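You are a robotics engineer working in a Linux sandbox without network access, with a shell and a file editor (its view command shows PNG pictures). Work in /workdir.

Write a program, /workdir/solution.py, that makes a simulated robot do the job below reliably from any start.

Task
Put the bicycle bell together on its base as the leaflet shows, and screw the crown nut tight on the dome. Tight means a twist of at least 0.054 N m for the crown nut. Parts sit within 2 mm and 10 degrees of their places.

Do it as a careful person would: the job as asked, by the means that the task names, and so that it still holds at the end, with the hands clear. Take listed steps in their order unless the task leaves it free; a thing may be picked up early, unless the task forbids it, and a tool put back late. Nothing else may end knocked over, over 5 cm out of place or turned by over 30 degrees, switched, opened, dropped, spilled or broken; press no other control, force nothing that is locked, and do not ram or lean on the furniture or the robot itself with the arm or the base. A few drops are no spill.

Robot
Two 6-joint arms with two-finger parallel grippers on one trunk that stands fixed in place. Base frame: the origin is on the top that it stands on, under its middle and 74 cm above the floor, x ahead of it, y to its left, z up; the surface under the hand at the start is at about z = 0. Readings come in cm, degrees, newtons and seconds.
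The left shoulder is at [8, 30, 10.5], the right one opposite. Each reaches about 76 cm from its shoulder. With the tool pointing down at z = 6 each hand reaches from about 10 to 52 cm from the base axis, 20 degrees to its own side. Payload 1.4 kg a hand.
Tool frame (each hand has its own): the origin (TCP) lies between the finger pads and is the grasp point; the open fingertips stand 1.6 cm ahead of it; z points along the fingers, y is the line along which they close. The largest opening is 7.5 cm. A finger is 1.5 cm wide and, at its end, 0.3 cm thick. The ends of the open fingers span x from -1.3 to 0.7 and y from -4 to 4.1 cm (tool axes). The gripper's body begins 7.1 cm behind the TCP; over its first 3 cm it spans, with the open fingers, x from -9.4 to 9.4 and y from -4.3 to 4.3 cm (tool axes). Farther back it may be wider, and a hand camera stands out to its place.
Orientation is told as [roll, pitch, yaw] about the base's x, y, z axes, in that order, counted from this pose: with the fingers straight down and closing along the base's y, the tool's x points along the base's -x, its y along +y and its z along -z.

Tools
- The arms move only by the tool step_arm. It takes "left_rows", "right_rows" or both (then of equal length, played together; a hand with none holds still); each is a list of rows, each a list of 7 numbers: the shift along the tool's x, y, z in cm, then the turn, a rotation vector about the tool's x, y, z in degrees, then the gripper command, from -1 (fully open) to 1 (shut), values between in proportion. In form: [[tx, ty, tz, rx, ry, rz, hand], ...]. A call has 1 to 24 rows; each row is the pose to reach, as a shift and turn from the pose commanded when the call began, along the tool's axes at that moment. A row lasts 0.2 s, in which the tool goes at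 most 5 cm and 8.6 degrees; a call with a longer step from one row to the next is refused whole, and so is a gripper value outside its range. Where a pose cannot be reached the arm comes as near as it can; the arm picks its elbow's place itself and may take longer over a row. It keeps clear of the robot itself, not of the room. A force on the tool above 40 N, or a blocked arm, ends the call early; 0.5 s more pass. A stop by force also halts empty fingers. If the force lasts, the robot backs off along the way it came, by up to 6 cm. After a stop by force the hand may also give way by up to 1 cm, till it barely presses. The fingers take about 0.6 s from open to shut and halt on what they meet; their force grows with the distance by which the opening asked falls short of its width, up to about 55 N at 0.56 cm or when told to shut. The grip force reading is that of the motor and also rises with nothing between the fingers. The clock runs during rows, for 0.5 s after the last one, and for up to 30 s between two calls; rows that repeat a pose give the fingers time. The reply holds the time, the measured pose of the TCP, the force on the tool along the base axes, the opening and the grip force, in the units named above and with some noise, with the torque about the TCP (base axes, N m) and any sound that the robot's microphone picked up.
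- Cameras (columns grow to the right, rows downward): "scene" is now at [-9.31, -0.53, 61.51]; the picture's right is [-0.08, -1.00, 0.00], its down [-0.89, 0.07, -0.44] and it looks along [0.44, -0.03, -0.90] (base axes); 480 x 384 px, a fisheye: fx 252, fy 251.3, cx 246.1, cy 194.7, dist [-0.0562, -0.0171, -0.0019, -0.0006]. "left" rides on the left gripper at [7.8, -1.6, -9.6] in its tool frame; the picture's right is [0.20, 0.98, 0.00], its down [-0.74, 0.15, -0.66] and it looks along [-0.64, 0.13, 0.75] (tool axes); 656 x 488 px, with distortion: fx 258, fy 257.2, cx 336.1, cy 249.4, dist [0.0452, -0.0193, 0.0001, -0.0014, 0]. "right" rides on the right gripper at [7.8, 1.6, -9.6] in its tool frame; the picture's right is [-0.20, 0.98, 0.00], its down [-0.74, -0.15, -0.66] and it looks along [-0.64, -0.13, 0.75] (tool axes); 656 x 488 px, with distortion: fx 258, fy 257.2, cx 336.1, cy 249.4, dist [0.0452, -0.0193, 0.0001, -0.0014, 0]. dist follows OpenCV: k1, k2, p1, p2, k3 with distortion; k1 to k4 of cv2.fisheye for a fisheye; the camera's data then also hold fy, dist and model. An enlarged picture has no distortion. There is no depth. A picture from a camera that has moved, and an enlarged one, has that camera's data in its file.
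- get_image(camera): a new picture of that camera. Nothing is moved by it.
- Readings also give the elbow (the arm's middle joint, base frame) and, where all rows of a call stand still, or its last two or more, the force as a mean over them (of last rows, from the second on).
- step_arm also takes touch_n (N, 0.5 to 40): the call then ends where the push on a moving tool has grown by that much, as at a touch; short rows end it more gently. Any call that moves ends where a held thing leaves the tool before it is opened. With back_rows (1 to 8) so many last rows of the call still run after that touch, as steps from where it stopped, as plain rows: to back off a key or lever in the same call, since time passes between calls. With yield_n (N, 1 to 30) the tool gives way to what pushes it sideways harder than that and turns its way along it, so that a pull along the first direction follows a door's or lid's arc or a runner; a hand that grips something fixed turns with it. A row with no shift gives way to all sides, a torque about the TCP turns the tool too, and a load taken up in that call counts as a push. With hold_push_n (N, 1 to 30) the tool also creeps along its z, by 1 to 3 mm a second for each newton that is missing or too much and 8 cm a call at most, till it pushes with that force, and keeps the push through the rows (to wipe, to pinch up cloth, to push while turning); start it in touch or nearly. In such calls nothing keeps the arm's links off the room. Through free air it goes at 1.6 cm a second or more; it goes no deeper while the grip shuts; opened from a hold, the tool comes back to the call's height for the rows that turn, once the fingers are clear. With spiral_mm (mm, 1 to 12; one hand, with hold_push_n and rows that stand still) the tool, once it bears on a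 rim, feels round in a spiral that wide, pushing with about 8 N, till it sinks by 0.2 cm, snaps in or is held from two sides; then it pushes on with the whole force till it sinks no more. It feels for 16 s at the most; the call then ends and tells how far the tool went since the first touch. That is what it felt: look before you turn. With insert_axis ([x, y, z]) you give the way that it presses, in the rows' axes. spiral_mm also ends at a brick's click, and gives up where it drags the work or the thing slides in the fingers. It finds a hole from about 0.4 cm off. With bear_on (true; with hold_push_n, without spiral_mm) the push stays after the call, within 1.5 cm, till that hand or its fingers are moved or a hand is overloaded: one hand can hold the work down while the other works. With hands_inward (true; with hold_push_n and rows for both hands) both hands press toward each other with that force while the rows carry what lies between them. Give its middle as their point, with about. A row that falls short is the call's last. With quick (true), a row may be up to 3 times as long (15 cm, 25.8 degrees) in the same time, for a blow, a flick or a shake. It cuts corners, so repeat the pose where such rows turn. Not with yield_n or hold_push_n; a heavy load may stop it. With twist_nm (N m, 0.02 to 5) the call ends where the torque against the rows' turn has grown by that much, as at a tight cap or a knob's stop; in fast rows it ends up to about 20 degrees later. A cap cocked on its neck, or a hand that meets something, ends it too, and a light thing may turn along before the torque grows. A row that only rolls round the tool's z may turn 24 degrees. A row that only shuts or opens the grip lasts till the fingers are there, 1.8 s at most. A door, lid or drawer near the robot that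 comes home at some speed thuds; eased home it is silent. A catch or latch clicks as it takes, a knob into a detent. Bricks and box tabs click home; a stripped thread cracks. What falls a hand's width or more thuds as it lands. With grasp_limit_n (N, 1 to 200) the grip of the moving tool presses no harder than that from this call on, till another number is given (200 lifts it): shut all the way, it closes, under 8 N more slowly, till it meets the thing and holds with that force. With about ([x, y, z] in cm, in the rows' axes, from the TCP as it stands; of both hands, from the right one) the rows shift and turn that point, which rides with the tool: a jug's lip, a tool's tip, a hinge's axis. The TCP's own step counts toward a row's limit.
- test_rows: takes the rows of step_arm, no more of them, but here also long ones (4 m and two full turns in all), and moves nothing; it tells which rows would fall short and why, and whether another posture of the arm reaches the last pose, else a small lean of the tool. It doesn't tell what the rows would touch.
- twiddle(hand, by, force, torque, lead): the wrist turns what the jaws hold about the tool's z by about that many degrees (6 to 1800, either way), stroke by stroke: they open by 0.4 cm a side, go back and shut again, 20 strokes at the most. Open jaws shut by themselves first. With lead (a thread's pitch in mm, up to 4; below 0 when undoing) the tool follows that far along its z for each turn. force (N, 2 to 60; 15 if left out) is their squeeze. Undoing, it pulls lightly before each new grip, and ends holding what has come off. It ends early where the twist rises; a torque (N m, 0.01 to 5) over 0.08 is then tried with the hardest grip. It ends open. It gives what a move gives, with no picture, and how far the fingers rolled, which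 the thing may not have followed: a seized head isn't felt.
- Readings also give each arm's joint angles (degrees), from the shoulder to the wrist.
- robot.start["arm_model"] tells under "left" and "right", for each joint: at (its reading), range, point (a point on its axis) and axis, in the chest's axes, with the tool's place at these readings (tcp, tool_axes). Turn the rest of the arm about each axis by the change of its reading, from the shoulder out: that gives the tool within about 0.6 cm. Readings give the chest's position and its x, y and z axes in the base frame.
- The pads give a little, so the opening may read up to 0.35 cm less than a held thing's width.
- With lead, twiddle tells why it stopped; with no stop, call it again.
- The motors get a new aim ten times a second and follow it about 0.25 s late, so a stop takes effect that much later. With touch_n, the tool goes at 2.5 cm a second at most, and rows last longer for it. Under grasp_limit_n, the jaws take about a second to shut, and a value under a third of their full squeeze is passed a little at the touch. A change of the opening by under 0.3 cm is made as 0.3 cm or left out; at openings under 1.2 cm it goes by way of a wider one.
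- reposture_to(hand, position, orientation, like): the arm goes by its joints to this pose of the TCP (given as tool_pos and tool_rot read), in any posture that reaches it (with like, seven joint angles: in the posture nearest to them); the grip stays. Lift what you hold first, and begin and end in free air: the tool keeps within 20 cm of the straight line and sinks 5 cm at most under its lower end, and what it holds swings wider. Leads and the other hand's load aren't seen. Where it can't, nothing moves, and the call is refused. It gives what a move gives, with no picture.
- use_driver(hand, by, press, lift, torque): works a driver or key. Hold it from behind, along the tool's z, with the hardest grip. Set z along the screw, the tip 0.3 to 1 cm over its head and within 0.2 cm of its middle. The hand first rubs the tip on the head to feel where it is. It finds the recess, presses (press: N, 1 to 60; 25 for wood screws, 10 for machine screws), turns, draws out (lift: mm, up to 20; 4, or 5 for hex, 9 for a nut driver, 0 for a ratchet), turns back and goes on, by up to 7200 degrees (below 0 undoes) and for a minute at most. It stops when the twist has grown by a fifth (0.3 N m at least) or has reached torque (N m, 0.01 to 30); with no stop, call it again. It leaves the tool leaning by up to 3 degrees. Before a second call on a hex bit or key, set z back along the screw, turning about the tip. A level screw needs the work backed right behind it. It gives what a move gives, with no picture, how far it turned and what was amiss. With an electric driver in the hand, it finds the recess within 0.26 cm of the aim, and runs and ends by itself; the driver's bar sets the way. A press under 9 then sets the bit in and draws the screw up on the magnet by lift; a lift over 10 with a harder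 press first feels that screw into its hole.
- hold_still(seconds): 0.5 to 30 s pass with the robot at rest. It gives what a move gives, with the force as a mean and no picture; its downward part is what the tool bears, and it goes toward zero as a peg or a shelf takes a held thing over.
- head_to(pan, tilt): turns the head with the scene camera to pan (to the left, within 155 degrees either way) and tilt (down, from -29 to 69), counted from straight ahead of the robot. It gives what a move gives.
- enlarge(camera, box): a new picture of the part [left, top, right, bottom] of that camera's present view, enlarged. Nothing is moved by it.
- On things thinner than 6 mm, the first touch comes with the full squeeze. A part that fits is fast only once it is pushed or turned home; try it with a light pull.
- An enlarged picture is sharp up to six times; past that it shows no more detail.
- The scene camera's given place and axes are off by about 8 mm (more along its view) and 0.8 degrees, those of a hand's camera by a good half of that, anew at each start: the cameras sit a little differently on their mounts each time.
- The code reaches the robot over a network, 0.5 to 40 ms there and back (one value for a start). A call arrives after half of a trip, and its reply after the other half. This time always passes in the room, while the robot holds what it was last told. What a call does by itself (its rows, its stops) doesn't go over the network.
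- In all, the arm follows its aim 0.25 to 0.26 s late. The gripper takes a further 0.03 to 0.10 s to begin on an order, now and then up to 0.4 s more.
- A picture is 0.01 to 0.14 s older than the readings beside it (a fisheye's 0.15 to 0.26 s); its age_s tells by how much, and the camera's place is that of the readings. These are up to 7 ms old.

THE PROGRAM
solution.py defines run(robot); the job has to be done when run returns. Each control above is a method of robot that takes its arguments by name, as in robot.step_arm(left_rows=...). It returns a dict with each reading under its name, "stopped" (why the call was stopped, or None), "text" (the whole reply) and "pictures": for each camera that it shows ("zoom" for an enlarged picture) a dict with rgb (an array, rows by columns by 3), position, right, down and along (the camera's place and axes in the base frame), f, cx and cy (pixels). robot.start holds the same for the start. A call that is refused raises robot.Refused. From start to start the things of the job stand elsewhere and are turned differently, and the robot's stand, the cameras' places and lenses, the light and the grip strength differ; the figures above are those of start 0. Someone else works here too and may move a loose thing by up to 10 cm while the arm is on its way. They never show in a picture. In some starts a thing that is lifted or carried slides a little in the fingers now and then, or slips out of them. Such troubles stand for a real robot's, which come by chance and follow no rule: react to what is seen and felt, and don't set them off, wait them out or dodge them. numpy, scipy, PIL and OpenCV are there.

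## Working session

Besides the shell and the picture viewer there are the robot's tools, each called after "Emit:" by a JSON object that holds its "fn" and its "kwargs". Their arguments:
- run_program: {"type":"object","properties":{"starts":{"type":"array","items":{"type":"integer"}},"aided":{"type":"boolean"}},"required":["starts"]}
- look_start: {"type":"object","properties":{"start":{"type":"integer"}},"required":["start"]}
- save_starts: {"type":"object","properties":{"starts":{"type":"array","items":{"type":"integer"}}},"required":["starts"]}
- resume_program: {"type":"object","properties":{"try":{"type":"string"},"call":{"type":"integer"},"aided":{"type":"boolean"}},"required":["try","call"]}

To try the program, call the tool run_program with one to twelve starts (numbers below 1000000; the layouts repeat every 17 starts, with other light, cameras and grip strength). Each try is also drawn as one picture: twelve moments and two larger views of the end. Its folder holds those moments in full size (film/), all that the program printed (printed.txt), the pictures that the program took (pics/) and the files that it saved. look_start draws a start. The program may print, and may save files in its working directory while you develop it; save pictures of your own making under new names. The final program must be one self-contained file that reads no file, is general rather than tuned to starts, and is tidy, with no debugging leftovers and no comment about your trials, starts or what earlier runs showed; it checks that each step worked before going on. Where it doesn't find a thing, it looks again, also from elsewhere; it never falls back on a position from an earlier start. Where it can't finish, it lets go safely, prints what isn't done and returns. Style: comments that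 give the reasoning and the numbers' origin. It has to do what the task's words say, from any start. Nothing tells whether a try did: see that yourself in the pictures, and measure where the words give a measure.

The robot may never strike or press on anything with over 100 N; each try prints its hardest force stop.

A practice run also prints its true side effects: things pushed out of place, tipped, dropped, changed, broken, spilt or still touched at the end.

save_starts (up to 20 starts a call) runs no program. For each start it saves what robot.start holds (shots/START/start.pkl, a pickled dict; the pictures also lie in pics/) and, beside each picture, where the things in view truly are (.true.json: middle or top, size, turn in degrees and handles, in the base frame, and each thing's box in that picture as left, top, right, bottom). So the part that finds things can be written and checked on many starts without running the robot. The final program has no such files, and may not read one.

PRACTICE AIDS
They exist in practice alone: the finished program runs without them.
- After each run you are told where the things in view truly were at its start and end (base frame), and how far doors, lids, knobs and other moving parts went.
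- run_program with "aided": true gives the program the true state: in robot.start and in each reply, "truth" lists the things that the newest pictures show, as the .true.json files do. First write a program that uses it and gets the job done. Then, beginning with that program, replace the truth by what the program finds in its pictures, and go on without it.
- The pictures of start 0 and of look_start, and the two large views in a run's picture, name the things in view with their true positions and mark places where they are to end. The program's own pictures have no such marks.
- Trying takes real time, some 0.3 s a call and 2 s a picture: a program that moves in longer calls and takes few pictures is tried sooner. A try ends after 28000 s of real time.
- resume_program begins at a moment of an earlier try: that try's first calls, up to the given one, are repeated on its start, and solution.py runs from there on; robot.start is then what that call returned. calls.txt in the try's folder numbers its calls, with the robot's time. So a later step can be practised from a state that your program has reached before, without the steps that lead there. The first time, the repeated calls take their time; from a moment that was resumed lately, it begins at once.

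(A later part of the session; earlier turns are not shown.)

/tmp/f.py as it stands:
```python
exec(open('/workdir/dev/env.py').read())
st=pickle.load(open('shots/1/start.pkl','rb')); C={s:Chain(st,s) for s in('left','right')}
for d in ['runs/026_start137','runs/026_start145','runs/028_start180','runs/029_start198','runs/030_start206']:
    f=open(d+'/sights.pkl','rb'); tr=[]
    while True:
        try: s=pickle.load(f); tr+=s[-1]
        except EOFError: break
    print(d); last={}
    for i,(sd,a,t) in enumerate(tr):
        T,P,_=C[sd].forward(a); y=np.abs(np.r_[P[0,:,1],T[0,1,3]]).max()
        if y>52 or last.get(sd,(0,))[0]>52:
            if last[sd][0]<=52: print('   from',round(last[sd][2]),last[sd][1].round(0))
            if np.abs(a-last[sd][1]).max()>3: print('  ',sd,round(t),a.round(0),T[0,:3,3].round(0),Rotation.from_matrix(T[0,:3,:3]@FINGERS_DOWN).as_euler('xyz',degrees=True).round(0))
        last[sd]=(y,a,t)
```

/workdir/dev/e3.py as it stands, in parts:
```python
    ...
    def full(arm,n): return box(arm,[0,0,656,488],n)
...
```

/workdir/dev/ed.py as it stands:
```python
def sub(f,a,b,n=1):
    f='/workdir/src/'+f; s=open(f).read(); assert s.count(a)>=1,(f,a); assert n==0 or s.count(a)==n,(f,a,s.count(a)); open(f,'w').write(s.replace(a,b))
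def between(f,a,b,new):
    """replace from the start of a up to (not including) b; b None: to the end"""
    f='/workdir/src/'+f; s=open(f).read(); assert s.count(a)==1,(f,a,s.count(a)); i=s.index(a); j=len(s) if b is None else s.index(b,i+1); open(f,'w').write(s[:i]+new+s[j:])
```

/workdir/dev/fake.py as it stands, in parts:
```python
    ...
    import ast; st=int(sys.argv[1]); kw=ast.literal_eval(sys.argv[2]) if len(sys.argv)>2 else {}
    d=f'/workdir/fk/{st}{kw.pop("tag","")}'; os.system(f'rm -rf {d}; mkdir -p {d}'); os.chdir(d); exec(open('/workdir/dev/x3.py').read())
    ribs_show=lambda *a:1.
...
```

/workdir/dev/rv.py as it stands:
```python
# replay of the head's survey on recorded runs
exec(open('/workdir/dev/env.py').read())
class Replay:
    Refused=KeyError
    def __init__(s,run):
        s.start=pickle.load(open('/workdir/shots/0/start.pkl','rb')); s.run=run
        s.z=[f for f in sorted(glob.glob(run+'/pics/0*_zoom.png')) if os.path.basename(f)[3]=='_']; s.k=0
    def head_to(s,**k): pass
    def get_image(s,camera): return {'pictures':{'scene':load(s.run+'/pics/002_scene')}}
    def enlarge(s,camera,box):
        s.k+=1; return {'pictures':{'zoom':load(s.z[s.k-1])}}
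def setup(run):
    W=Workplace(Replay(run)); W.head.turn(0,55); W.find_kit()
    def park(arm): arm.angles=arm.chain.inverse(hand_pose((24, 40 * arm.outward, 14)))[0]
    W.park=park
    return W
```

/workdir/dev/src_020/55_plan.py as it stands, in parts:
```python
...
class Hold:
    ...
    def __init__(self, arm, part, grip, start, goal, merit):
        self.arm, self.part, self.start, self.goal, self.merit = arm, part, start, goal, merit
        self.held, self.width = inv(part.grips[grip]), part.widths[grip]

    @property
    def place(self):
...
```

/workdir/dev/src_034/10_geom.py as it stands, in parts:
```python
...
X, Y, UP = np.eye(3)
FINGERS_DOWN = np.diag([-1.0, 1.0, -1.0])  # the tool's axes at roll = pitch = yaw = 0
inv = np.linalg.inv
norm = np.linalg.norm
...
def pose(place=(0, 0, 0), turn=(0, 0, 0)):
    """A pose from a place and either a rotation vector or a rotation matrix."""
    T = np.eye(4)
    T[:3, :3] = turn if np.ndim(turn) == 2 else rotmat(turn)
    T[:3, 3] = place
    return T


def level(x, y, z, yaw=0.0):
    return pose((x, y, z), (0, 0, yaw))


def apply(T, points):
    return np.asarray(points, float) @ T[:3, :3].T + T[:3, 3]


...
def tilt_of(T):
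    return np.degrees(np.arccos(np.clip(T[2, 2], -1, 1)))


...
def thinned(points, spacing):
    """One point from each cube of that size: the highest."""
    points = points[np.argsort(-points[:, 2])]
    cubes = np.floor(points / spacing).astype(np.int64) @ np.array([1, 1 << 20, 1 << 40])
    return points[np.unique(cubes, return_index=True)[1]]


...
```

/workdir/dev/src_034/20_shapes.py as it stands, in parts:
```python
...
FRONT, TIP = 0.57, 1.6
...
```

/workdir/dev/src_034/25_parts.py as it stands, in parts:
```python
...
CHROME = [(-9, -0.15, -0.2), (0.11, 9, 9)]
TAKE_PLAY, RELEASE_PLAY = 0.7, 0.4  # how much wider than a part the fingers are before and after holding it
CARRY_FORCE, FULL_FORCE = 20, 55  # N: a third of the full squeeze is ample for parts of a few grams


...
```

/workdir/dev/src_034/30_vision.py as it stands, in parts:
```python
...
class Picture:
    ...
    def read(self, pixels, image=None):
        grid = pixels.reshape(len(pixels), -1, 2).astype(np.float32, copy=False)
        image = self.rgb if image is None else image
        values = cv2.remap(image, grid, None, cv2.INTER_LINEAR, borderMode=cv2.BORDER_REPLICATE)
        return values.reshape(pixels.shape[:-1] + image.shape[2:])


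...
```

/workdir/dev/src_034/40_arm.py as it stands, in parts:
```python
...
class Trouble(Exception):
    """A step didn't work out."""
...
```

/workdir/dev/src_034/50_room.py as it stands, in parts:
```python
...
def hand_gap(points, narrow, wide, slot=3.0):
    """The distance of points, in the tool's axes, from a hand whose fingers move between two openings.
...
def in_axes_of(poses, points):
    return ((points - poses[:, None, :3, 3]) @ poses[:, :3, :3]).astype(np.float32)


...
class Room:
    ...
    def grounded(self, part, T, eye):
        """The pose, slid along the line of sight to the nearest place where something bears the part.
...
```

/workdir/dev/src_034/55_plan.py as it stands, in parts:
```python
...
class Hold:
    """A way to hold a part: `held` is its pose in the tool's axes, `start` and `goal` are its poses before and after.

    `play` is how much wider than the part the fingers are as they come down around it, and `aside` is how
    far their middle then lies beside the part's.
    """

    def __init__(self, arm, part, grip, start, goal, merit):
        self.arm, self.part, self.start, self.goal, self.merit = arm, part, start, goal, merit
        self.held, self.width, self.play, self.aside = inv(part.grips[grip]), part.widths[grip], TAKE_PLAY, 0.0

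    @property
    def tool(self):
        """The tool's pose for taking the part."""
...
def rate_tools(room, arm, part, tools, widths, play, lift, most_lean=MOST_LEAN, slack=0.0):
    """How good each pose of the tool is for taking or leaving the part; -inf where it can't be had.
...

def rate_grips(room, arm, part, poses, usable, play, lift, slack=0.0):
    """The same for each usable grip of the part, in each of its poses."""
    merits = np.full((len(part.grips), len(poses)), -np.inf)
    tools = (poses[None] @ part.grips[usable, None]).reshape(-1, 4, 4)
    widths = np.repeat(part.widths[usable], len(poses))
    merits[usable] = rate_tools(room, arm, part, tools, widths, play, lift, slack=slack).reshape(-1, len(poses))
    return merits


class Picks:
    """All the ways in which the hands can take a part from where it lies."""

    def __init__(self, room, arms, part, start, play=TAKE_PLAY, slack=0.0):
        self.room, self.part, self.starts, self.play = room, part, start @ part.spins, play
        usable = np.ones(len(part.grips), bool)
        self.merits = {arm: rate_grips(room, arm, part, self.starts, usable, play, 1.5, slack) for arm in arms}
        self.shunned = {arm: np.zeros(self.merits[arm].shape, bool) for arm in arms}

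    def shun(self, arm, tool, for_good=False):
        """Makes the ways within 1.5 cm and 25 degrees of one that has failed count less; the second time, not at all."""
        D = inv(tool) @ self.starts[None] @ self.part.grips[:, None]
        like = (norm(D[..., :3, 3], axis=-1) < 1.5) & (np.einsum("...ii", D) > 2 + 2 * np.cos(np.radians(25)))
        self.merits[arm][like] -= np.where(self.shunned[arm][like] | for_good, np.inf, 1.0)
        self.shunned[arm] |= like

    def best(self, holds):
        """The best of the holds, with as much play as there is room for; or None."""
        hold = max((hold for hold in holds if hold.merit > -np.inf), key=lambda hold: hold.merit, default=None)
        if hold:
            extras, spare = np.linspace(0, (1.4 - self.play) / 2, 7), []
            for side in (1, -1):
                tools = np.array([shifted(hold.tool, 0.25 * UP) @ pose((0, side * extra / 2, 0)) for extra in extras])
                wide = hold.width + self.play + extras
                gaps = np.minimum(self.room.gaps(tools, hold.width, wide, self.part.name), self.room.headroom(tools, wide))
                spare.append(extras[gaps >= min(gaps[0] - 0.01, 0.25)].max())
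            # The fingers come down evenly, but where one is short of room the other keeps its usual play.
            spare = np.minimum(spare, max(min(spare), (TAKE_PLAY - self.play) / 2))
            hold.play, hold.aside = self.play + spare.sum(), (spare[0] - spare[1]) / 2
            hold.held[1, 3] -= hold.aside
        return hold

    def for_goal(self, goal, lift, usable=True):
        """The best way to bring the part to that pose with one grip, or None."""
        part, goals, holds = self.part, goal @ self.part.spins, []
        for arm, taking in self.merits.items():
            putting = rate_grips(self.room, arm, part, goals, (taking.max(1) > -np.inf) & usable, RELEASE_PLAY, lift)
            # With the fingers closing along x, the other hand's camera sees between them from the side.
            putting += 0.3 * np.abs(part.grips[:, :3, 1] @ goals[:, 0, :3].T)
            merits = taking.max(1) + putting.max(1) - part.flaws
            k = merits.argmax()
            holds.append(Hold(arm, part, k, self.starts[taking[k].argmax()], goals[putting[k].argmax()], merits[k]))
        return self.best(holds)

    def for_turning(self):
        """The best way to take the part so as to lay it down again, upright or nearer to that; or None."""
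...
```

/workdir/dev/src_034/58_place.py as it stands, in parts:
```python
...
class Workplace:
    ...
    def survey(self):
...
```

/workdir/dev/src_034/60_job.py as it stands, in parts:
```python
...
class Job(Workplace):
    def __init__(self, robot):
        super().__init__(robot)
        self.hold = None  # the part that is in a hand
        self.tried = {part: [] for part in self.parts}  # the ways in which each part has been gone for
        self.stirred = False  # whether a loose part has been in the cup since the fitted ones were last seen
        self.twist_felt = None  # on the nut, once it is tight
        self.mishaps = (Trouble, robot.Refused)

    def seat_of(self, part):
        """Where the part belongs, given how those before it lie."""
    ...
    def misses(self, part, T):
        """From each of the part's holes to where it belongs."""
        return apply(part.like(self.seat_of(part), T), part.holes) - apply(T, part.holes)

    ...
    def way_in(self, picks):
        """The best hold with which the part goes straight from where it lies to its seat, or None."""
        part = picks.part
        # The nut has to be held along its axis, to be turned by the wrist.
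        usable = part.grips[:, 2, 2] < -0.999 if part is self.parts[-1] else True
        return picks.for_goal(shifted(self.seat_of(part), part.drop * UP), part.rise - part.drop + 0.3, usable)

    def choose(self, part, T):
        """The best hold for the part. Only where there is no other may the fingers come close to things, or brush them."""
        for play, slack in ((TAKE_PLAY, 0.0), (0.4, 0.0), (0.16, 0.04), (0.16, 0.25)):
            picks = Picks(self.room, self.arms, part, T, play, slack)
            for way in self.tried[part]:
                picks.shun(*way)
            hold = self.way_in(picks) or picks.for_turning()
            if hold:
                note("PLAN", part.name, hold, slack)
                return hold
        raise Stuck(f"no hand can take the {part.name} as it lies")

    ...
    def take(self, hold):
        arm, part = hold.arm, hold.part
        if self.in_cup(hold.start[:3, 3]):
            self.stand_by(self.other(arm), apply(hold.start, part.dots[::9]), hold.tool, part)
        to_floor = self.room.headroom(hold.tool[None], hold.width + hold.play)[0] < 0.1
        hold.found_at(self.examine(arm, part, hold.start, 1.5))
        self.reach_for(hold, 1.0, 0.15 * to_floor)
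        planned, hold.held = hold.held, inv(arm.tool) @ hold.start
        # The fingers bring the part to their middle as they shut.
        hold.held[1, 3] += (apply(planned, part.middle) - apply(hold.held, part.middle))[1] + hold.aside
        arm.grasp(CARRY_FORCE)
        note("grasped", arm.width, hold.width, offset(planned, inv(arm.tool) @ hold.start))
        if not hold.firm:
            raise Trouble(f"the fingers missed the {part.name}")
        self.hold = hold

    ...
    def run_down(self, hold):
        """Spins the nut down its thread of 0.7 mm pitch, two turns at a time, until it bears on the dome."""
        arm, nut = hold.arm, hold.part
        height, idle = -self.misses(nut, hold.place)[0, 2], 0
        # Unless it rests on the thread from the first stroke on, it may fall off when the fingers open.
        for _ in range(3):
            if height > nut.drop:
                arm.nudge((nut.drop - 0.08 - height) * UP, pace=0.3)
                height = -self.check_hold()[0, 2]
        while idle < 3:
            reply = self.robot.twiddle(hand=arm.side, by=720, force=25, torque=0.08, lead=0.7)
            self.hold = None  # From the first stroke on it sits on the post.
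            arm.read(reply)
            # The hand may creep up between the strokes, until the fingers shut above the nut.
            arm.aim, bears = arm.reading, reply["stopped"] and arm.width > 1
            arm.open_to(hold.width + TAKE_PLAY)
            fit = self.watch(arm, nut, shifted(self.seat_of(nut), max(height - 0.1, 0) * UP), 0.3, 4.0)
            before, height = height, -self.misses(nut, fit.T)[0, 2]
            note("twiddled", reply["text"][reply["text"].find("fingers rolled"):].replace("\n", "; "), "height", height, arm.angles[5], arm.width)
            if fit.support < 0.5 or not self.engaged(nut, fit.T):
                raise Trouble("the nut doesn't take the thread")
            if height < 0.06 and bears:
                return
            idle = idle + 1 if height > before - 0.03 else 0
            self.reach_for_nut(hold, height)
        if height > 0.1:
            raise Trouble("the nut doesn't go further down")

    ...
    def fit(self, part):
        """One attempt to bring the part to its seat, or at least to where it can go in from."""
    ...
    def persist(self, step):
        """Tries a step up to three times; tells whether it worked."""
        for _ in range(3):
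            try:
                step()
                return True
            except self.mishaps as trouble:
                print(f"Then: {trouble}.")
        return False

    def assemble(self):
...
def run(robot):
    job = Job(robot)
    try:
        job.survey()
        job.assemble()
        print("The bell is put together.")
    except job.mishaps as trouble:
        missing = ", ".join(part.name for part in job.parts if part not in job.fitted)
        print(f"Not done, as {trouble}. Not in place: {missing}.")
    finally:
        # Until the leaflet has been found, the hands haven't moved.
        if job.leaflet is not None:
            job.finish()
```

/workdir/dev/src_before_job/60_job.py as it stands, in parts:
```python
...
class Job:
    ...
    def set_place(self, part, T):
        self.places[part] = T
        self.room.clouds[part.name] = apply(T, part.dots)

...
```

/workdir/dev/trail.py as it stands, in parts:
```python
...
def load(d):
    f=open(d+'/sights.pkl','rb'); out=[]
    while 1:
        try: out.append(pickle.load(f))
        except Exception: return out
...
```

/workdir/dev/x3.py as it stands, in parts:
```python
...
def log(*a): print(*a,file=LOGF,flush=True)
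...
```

```bash
cd /workdir; for r in runs/03[2-4]_start*; do n=${r##*start}; l=$((n%17)); grep -E "^PLAN|^DRAG" $r/log.txt | awk -v l=$l -v n=$n '/DRAG/||!/sl0\.0 /||/pl0\.[0-6]/||/TURN/{print "L"l,n,$0}' | cut -c1-150; done | sort -V; grep -hE "^TROUBLE" runs/03[2-4]_start*/log.txt | cut -c1-110 | sort | uniq -c | sort -rn
```

```text
L3 241 PLAN second striker ring right m2.04 sl0.04 pl0.16 as0.00 [28.02  0.02  8.38] t3 [ 0. -7. 83.] [ -0. -10.  91.] [0.02 0.   0.06]
L9 230 PLAN lever spring left m-0.48 sl0.0 pl0.70 as0.00 [39.02  7.67  0.01] t0 [-0. 15. 74.] TURN [0.87 0.   0.18]
L9 247 PLAN lever spring left m0.46 sl0.0 pl0.55 as-0.07 [38.87  7.63  0.03] t0 [ 0. -5. 74.] [ 0. -5.  9.] [ 0.91 -0.07  0.18]
L9 264 PLAN lever spring left m-0.40 sl0.0 pl0.70 as0.00 [41.38  6.42  0.02] t0 [ 6.  5. 74.] TURN [0.89 0.01 0.18]
L10 231 PLAN lever spring right m-1.64 sl0.25 pl0.43 as-0.13 [ 38.56 -17.91   0.5 ] t24 [ -2. -14. -26.] TURN [-0.82 -0.11  0.18]
L10 248 PLAN lever spring right m-0.23 sl0.0 pl0.70 as0.00 [ 38.64 -17.7    0.58] t25 [ -0. -12. -25.] TURN [-0.83  0.02  0.2 ]
L10 265 DRAG lever spring right [ 38.46 -17.7    2.89] [1.15 2.77 0.  ]
L10 265 DRAG lever spring right [ 38.47 -18.31   2.97] [1.15 2.77 0.  ]
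L10 265 DRAG lever spring right [ 38.58 -17.29   2.92] [1.15 2.77 0.  ]
L10 265 DRAG lever spring right [ 38.59 -17.93   2.67] [1.41 1.41 0.  ]
L10 265 PLAN lever spring right m-0.05 sl0.04 pl0.78 as0.00 [ 39.89 -18.46   0.02] t0 [ -0.  15. 139.] TURN [-0.05  0.    0.13]
L10 265 PLAN lever spring right m-0.19 sl0.25 pl0.53 as-0.08 [ 38.7  -18.15   0.54] t23 [  2. -13. -30.] TURN [-0.82 -0.06  0.19]
L10 265 PLAN lever spring right m-1.76 sl0.25 pl0.43 as0.13 [ 38.61 -18.23   0.45] t19 [  3. -17. -30.] TURN [0.05 0.16 0.22]
L12 233 PLAN lever spring right m1.41 sl0.0 pl0.70 as0.00 [ 41.82 -13.36   0.91] t0 [-0. -5. 27.] TURN [0.02 0.   0.12]
L13 234 PLAN crown nut left m-6.42 sl0.0 pl1.40 as0.00 [44.12  8.52  0.71] t90 [ -2. -20.   1.] TURN [0.36 0.   0.68]
L13 234 PLAN crown nut right m-0.19 sl0.0 pl1.40 as0.00 [16.07 -0.21  0.69] t89 [  1. -39.  80.] TURN [-0.29  0.    0.31]
L13 234 PLAN crown nut right m-0.26 sl0.0 pl1.40 as0.00 [10.55  1.65  0.7 ] t90 [  2. -40. 137.] TURN [-0.29  0.    0.31]
L13 251 PLAN crown nut left m-5.73 sl0.0 pl1.40 as0.00 [43.47  8.56  0.72] t90 [ -2. -15.   1.] TURN [0.37 0.   0.65]
L13 251 PLAN crown nut left m-7.67 sl0.04 pl0.43 as-0.13 [45.39  6.15  0.7 ] t88 [ -1. -22.  -7.] TURN [ 0.23 -0.13  0.64]
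L13 251 PLAN crown nut right m-0.26 sl0.0 pl1.40 as0.00 [16.08  0.13  0.7 ] t90 [  2. -40.  98.] TURN [-0.29  0.    0.31]
L13 268 PLAN crown nut left m-5.74 sl0.0 pl1.40 as0.00 [43.72  7.99  0.71] t90 [ -2. -15.  -0.] TURN [0.37 0.   0.65]
L14 235 PLAN lever spring right m1.70 sl0.0 pl1.40 as0.00 [ 37.12 -10.74   0.07] t2 [ 0. -2. 69.] TURN [0.   0.   0.12]
      4 TROUBLE lever spring the lever spring isn't where it was seen
      3 TROUBLE crown nut the nut doesn't go further down
      2 TROUBLE rotor arm the rotor arm isn't to be found
      2 TROUBLE lever spring the lever spring isn't to be found
      2 TROUBLE crown nut the left hand stopped short (out of reach)
      2 TROUBLE crown nut the crown nut isn't where it was seen
      2 TROUBLE bell dome the right hand stopped short (stopped in row 7 (right hand): the held thing left the tool; t
      1 TROUBLE second striker ring the right hand stopped short (stopped in row 6 (right hand): the held thing left t
      1 TROUBLE second striker ring the fingers don't get around the second striker ring
      1 TROUBLE rotor arm the right hand stopped short (stopped in row 5 (right hand): the held thing left the tool; t
      1 TROUBLE rotor arm the left hand stopped short (stopped in row 3 (left hand): the held thing left the tool; the
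      1 TROUBLE keeper link the keeper link can't go in as it is held
      1 TROUBLE first striker ring the right hand stopped short (stopped in row 14 (right hand): the held thing left t
      1 TROUBLE double gear the left hand stopped short (stopped in row 1 (left hand): the held thing left the tool; t
      1 TROUBLE crown nut the right camera doesn't find the base where it was
      1 TROUBLE crown nut the nut doesn't take the thread
      1 TROUBLE crown nut the left camera doesn't find the base where it was
      1 TROUBLE crown nut the crown nut doesn't sit in its place
      1 TROUBLE crown nut the crown nut can't go in as it is held
      1 TROUBLE bell dome the right hand stopped short (stopped in row 13 (right hand): the held thing left the tool; 
      1 TROUBLE bell dome the bell dome isn't where it was seen
```

```bash
cd /workdir; cat > /tmp/e2.py <<'EOF'
exec(open('/workdir/dev/ed.py').read())
sub('55_plan.py','''    `play` is how much wider than the part the fingers are as they come down around it, and `aside` is how
    far their middle then lies beside the part's.
''','''    `play` is how much wider than the part the fingers are as they come down around it, `aside` is how
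    far their middle then lies beside the part's, and `skew` is the turn that they give it as they shut.
''')
sub('55_plan.py','''        self.held, self.width, self.play, self.aside = inv(part.grips[grip]), part.widths[grip], TAKE_PLAY, 0.0
''','''        self.held, self.width = inv(part.grips[grip]), part.widths[grip]
        self.play, self.aside, self.skew = TAKE_PLAY, 0.0, np.eye(4)
''')
sub('55_plan.py','''def rate_grips(room, arm, part, poses, usable, play, lift, slack=0.0):
    """The same for each usable grip of the part, in each of its poses."""
    merits = np.full((len(part.grips), len(poses)), -np.inf)
    tools = (poses[None] @ part.grips[usable, None]).reshape(-1, 4, 4)
    widths = np.repeat(part.widths[usable], len(poses))
    merits[usable] = rate_tools(room, arm, part, tools, widths, play, lift, slack=slack).reshape(-1, len(poses))
    return merits
''','''def rate_grips(room, arm, part, tools, usable, play, lift, slack=0.0):
    """The same for each usable grip of the part, given a row of poses of the tool for each grip."""
    merits, count = np.full(tools.shape[:2], -np.inf), tools.shape[1]
    tools, widths = tools[usable].reshape(-1, 4, 4), np.repeat(part.widths[usable], count)
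    merits[usable] = rate_tools(room, arm, part, tools, widths, play, lift, slack=slack).reshape(-1, count)
    return merits
''')
between('55_plan.py','''    """All the ways in which the hands can take a part from where it lies."""''','''        like = (norm(D''','''    """All the ways in which the hands can take a part from where it lies, with the hand rolled by `skew` degrees."""

    def __init__(self, room, arms, part, start, play=TAKE_PLAY, slack=0.0, skew=0.0):
        self.room, self.part, self.starts, self.play, self.skew = room, part, start @ part.spins, play, pose(turn=skew * UP)
        grips, usable = part.grips @ self.skew, np.ones(len(part.grips), bool)
        if skew:
            # Only the spring's coil, 0.58 cm wide, is slim enough to swing into line as the fingers shut.
            gaps = hand_gap(in_axes_of(grips, thinned(part.dots, 0.2)), 0.58 + play, 0.58 + play, 7.0).min(1)
            usable = (part.widths < 0.6) & (gaps > 0.15)
        self.tools = self.starts @ grips[:, None]
        self.merits = {arm: rate_grips(room, arm, part, self.tools, usable, play, 1.5, slack) for arm in arms}
        self.shunned = {arm: np.zeros(self.merits[arm].shape, bool) for arm in arms}

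    def shun(self, arm, tool, for_good=False):
        """Makes the ways within 1.5 cm and 25 degrees of one that has failed count less; the second time, not at all."""
        D = inv(tool) @ self.tools
''')
sub('55_plan.py','''        if hold:
            extras, spare = np.linspace(0, (1.4 - self.play) / 2, 7), []
''','''        if hold:
            hold.held, hold.skew = inv(self.skew) @ hold.held, self.skew
            extras, spare = np.linspace(0, (MOST_PLAY - self.play) / 2, 7), []
''')
sub('55_plan.py','''            putting = rate_grips(self.room, arm, part, goals, (taking.max(1) > -np.inf) & usable, RELEASE_PLAY, lift)
''','''            putting = rate_grips(self.room, arm, part, goals @ part.grips[:, None], (taking.max(1) > -np.inf) & usable,
                                 RELEASE_PLAY, lift)
''')
sub('25_parts.py','''TAKE_PLAY, RELEASE_PLAY = 0.7, 0.4  # how much wider than a part the fingers are before and after holding it
''','''TAKE_PLAY, RELEASE_PLAY = 0.7, 0.4  # how much wider than a part the fingers are before and after holding it
MOST_PLAY = 1.4  # the same before holding it, where there is room
''')
sub('60_job.py','''        """The best hold for the part. Only where there is no other may the fingers come close to things, or brush them."""
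        for play, slack in ((TAKE_PLAY, 0.0), (0.4, 0.0), (0.16, 0.04), (0.16, 0.25)):
            picks = Picks(self.room, self.arms, part, T, play, slack)
''','''        """The best hold for the part.

        Only where there is no other may the fingers come close to things, take the part askew, or brush things.
        """
        for play, slack, skew in ((TAKE_PLAY, 0, 0), (0.4, 0, 0), (0.16, 0.04, 0), (MOST_PLAY, 0, 28), (MOST_PLAY, 0, -28),
                                  (0.16, 0.25, 0)):
            picks = Picks(self.room, self.arms, part, T, play, slack, skew)
''')
sub('60_job.py','''                note("PLAN", part.name, hold, slack)''','''                note("PLAN", part.name, hold, slack + skew)''')
sub('60_job.py','''        hold.held[1, 3] += (apply(planned, part.middle) - apply(hold.held, part.middle))[1] + hold.aside
''','''        hold.held[1, 3] += (apply(planned, part.middle) - apply(hold.held, part.middle))[1] + hold.aside
        hold.held = hold.skew @ hold.held
''')
sub('60_job.py','''        while idle < 3:
            reply = self''','''        lowest = height
        while idle < 3:
            reply = self''')
sub('60_job.py','''            before, height = height, -self.misses(nut, fit.T)[0, 2]
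''','''            height = -self.misses(nut, fit.T)[0, 2]
''')
sub('60_job.py','''            idle = idle + 1 if height > before - 0.03 else 0
''','''            idle, lowest = idle + 1 if height > lowest - 0.03 else 0, min(lowest, height)
''')
EOF
python3 /tmp/e2.py; cat > /tmp/t9.py <<'EOF'
exec(open('/workdir/dev/rv.py').read())
def note(*w):
    if w[0]=='PLAN':
        h=w[2]; rp=lambda T:Rotation.from_matrix(T[:3,:3]@FINGERS_DOWN).as_euler('xyz',degrees=True).round(0)
        print('PLAN',w[1],h.arm.side,f'm{h.merit:.2f} sl{w[3]} pl{h.play:.2f} as{h.aside:.2f}',rp(h.tool),'TURN' if h.goal is None else rp(h.goal@inv(h.skew@h.held)),apply(inv(h.held),(0.06,0,TIP)),(h.skew@h.held)[:3,:3].round(2).tolist())
for run,n in (('runs/034_start265',62),('runs/034_start265',68),('runs/034_start265',74),('runs/034_start265',108),('runs/032_start231',67),('runs/033_start248',63)):
    W=setup(run); W.__class__=Job; W.tried={p:[] for p in W.parts}; W.set_place(W.parts[0],W.seat_of(W.parts[0]))
    T=pickle.load(open(f'{run}/n{n:03d}.pkl','rb'))[2]; p=W.parts[1]; cams=pickle.load(open(f'{run}/n{n:03d}.pkl','rb'))[0]
    T=W.room.grounded(p,T,cams[0][0][:3,3]); print(run,T[:3,3],tilt_of(T)); t0=time.time()
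    try: W.choose(p,T)
    except Trouble as e: print(e)
    print(round(time.time()-t0,1))
for p in W.parts:
    t0=time.time(); pk=Picks(W.room,W.arms,p,level(20,-25,0),MOST_PLAY,0,28); print(p.name,len(p.grips),pk.for_turning() is None,W.way_in(pk) is None if p.name!='first striker ring' and p.name!='second striker ring' else '',round(time.time()-t0,1))
import resource; print(resource.getrusage(0).ru_maxrss/1e3)
EOF
python3 /tmp/t9.py; grep -n "hold.goal\|self.goal" src/*.py
```

```text
runs/034_start265 [ 38.915 -18.696   0.546] 25.000780399358177
PLAN lever spring right m0.34 sl28 pl1.40 as0.00 [  4.   6. 124.] TURN [0.829 0.009 0.132] [[-0.91, 0.0, 0.42], [-0.04, 0.99, -0.09], [-0.42, -0.1, -0.9]]
2.2
runs/034_start265 [ 38.5   -18.111   0.539] 28.36974922067276
no hand can take the lever spring as it lies
2.0
runs/034_start265 [ 38.701 -18.149   0.536] 23.199559040522562
PLAN lever spring right m0.54 sl28 pl1.40 as0.00 [  6.   7. 120.] TURN [0.83  0.028 0.134] [[-0.91, 0.0, 0.42], [-0.0, 1.0, 0.0], [-0.42, 0.0, -0.91]]
2.0
runs/034_start265 [ 39.893 -18.461   0.019] 0.06991466592181439
PLAN lever spring right m0.10 sl0.04 pl0.64 as-0.03 [ -0.  15. 139.] TURN [-0.047 -0.032  0.126] [[-0.97, 0.0, 0.26], [0.0, 1.0, 0.0], [-0.26, 0.0, -0.97]]
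0.7
runs/032_start231 [ 38.559 -17.907   0.503] 23.93407402108019
PLAN lever spring right m0.10 sl28 pl1.40 as0.00 [  2.   1. 123.] TURN [0.864 0.005 0.182] [[-0.94, 0.0, 0.34], [-0.07, 0.98, -0.18], [-0.34, -0.19, -0.92]]
1.4
runs/033_start248 [ 38.641 -17.698   0.576] 25.075383520693027
PLAN lever spring right m-0.24 sl0 pl0.70 as0.00 [ -0. -12. -25.] TURN [-0.832  0.023  0.204] [[-0.82, -0.0, -0.57], [-0.11, 0.98, 0.16], [0.56, 0.19, -0.8]]
0.3
thumb lever 598 True True 0.0
lever spring 4540 False False 0.2
double gear 144 True True 0.0
keeper link 720 True True 0.0
rotor arm 288 True True 0.0
first striker ring 144 True  0.0
second striker ring 144 True  0.0
bell dome 144 True True 0.0
crown nut 144 True True 0.0
224.4
src/55_plan.py:18:        self.arm, self.part, self.start, self.goal, self.merit = arm, part, start, goal, merit
src/60_job.py:296:            over = shifted(hold.goal, (self.bell[2, 3] + POST_TOP + 0.6 - hold.goal[2, 3]) * UP)
src/60_job.py:298:            targets = apply(shifted(hold.goal, part.rise * UP), part.dots[::9])
src/60_job.py:299:            self.stand_by(self.other(arm), targets, hold.goal @ inv(hold.held), part)
src/60_job.py:465:        if hold.goal is None:
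```

```bash
cd /workdir; cat > /tmp/e3.py <<'EOF'
exec(open('/workdir/dev/ed.py').read())
sub('60_job.py','''        self.mishaps = (Trouble, robot.Refused)
''','''        # An odd picture or pose may also leave the numerics nothing to work on; that, too, spoils only the one attempt.
        self.mishaps = (Trouble, robot.Refused, ValueError, IndexError, cv2.error)
''')
sub('60_job.py','''        job.survey()
        job.assemble()
''','''        if not job.persist(job.survey):
            raise Trouble("the table can't be surveyed")
        job.assemble()
''')
sub('60_job.py','''                print(f"Then: {trouble}.")''','''                print(f"A step failed: {trouble}.")''')
EOF
python3 /tmp/e3.py; cat > dev/x4.py <<'EOF'
_pi=Picks.__init__; _forced=[0]
def _pi2(self,room,arms,part,start,play=TAKE_PLAY,slack=0.0,skew=0.0):
    _pi(self,room,arms,part,start,play,slack,skew)
    near=part.name=='lever spring' and norm(room.clouds['leaflet']-start[:3,3],axis=1).min()<5.5
    if near and not _forced[0] and not skew and slack<0.2:
        for m in self.merits.values(): m[:]=-np.inf
    if near and skew and max(m.max() for m in self.merits.values())>-np.inf or near and slack>0.2: _forced[0]=1
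Picks.__init__=_pi2
import traceback
_print=print
def print(*a,**k):
    if 'Traceback' in traceback.format_exc() and not isinstance(__import__('sys').exc_info()[1],Trouble): log(traceback.format_exc())
    _print(*a,**k)
EOF
sed -i "s#exec(open('/workdir/dev/x3.py').read())#exec(open('/workdir/dev/x3.py').read()); exec(open('/workdir/dev/x4.py').read())#" dev/fake.py; sed -n 1,30p src/10_geom.py; (OMP_NUM_THREADS=1 timeout 330 python3 -u dev/fake.py 10 "{'seed':1}" > fk_10.txt 2>&1 & OMP_NUM_THREADS=1 timeout 330 python3 -u dev/fake.py 9 "{'seed':2}" > fk_9.txt 2>&1; wait); cat fk_10.txt fk_9.txt | cut -c1-300; for l in 9 10; do grep -E "PLAN lever|grasped|TROUBLE|Traceback|lay down" fk/$l/log.txt | cut -c1-170 | head -8; done
```

```text
from contextlib import suppress
from functools import partial
from itertools import islice, product

import cv2
import numpy as np
from scipy.ndimage import maximum_filter
from scipy.spatial import ConvexHull, cKDTree
from scipy.spatial.transform import Rotation

# ----------------------------------------------------------------------------------------------
# Poses. Lengths are in cm and angles in degrees; a pose is a 4 x 4 matrix.
# ----------------------------------------------------------------------------------------------

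X, Y, UP = np.eye(3)
FINGERS_DOWN = np.diag([-1.0, 1.0, -1.0])  # the tool's axes at roll = pitch = yaw = 0
inv = np.linalg.inv
norm = np.linalg.norm


def unit(v):
    return v / np.maximum(norm(v, axis=-1, keepdims=True), 1e-12)


def rotmat(vector):
    return cv2.Rodrigues(np.radians(np.array(vector, float)))[0]


def rotvec(matrix):
    return Rotation.from_matrix(matrix[:3, :3]).as_rotvec(degrees=True)
At the lever spring: the fingers missed the lever spring.
SIM released lever spring from 0.0 tilt 21 -> 21
SIM released lever spring from 0.4 tilt 0 -> 11
The crown nut is tight: the wrist felt 0.13 N m.
The bell is put together.
10 seated [0, 1, 2, 3, 4, 5, 6, 7, 8] calls 675 time 212 touch [(('right', 'floor', 15), -0.37), (('right', 'floor', 16), -0.38)]
The crown nut is tight: the wrist felt 0.13 N m.
The bell is put together.
9 seated [0, 1, 2, 3, 4, 5, 6, 7, 8] calls 605 time 188 touch []
grasped 0.8306592603631896 0.91 [-0.02  0.   -0.   -0.09  0.02  0.03]
PLAN lever spring left m0.38 sl0.25 pl0.43 as-0.13 [38.85  8.35  0.02] t7 [ 4.  0. 74.] [  11.    0. -171.] [ 0.6  -0.11  0.16]
grasped 0.4860028455988284 0.58 [-0.03  0.    0.01 -0.    0.08 -0.11]
grasped 1.8392808496700002 1.8 [-0.    0.01  0.03 -0.08 -0.04  0.01]
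grasped 2.799755259384871 2.88 [-0.   -0.    0.01 -0.07  0.02  0.05]
grasped 1.0168410864121724 1.11 [ 0.03  0.02 -0.03  0.02 -0.05  0.09]
grasped 1.2239997812581587 1.3 [-0.03 -0.01 -0.03 -0.06  0.04  0.  ]
grasped 1.2240007713775298 1.3 [ 0.01  0.01  0.02 -0.01 -0.   -0.09]
grasped 0.8311589998797856 0.91 [-0.01 -0.   -0.01 -0.04 -0.13  0.1 ]
PLAN lever spring right m0.33 sl28 pl1.40 as0.00 [ 39.55 -17.47   0.46] t21 [  2.   2. 121.] TURN [0.86 0.02 0.18]
grasped 0.9830697367425395 0.58 [ 0.11  0.07  0.41 -0.11 -0.12  0.28]
TROUBLE lever spring the fingers missed the lever spring
PLAN lever spring right m-0.01 sl0.04 pl0.37 as0.10 [ 39.71 -17.43   0.49] t21 [  3. -16. -28.] TURN [0.09 0.14 0.17]
grasped 0.593397059323748 0.58 [ 0.01  0.01 -0.    0.02 -0.01  0.07]
lay down lever spring [27.24 15.73  1.88] 0.0
PLAN lever spring left m1.98 sl0 pl1.40 as0.00 [27.96 15.93  0.01] t11 [ 0. -0. -0.] [  11.    0. -171.] [0.   0.02 0.18]
```

```bash
cd /workdir && cat dev/build.sh && ls dev src runs | head -120 && wc -l src/*.py
```

```text
#!/bin/bash
# dev/build.sh extra... : solution.py = src + extras
cd /workdir; cat src/*.py > solution.py; for f in "$@"; do echo >> solution.py; cat dev/$f.py >> solution.py; done; python3 -m py_compile solution.py && wc -l solution.py
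dev:
a4.py
a7.pkl
a7.py
a7b.py
a7c.py
a7d.py
all020.pkl
base2.pkl
baseT.pkl
build.sh
c_base.py
c_base2.py
c_dome.py
c_finger.py
c_finger2.py
c_more.py
c_parts.py
c_pegs.py
calib.py
calib2.py
e1.py
e2.py
e3.py
e4.py
e5.py
ed.py
env.py
f1.py
f2.py
f3.py
f4.py
f5.py
fake.py
fake8.py
far.pkl
finger.pkl
finger2.pkl
g1.py
g2.py
g3.py
g4.py
g5.py
g6.py
h1.py
h2.py
h3.py
h4.py
h5.py
h6.py
h7.py
h8.py
i1.py
i2.py
i3.py
i4.py
j1.py
j2.py
k1.py
k2.py
k3.py
kin.py
lc.sh
lg.sh
lib0.py
ls.sh
old_vision.py
rt.py
rv.py
s1.py
s2.py
s3.py
s4.py
sc_b.pkl
sol013.py
springref.pkl
springs.pkl
src_013
src_020
src_026
src_028
src_029
src_030
src_032
src_033
src_034
src_before_job
t1.py
t1b.py
t2.py
t3.py
tools.py
trail.py
trail2.py
x0.py
x1.py
x2.py
x3.py
x4.py
x5.py
x6.py
x7.py
x8.py

runs:
002_start0
003_start0
004_start0
005_start0
006_start0
006_start4
007_start0
007_start1
007_start11
007_start3
007_start4
007_start9
008_start0
009_start0
010_start0
   230 src/10_geom.py
   130 src/20_shapes.py
    98 src/25_parts.py
   298 src/30_vision.py
   191 src/35_find.py
   283 src/40_arm.py
   140 src/50_room.py
   242 src/55_plan.py
   573 src/58_place.py
   549 src/60_job.py
  2734 total
```

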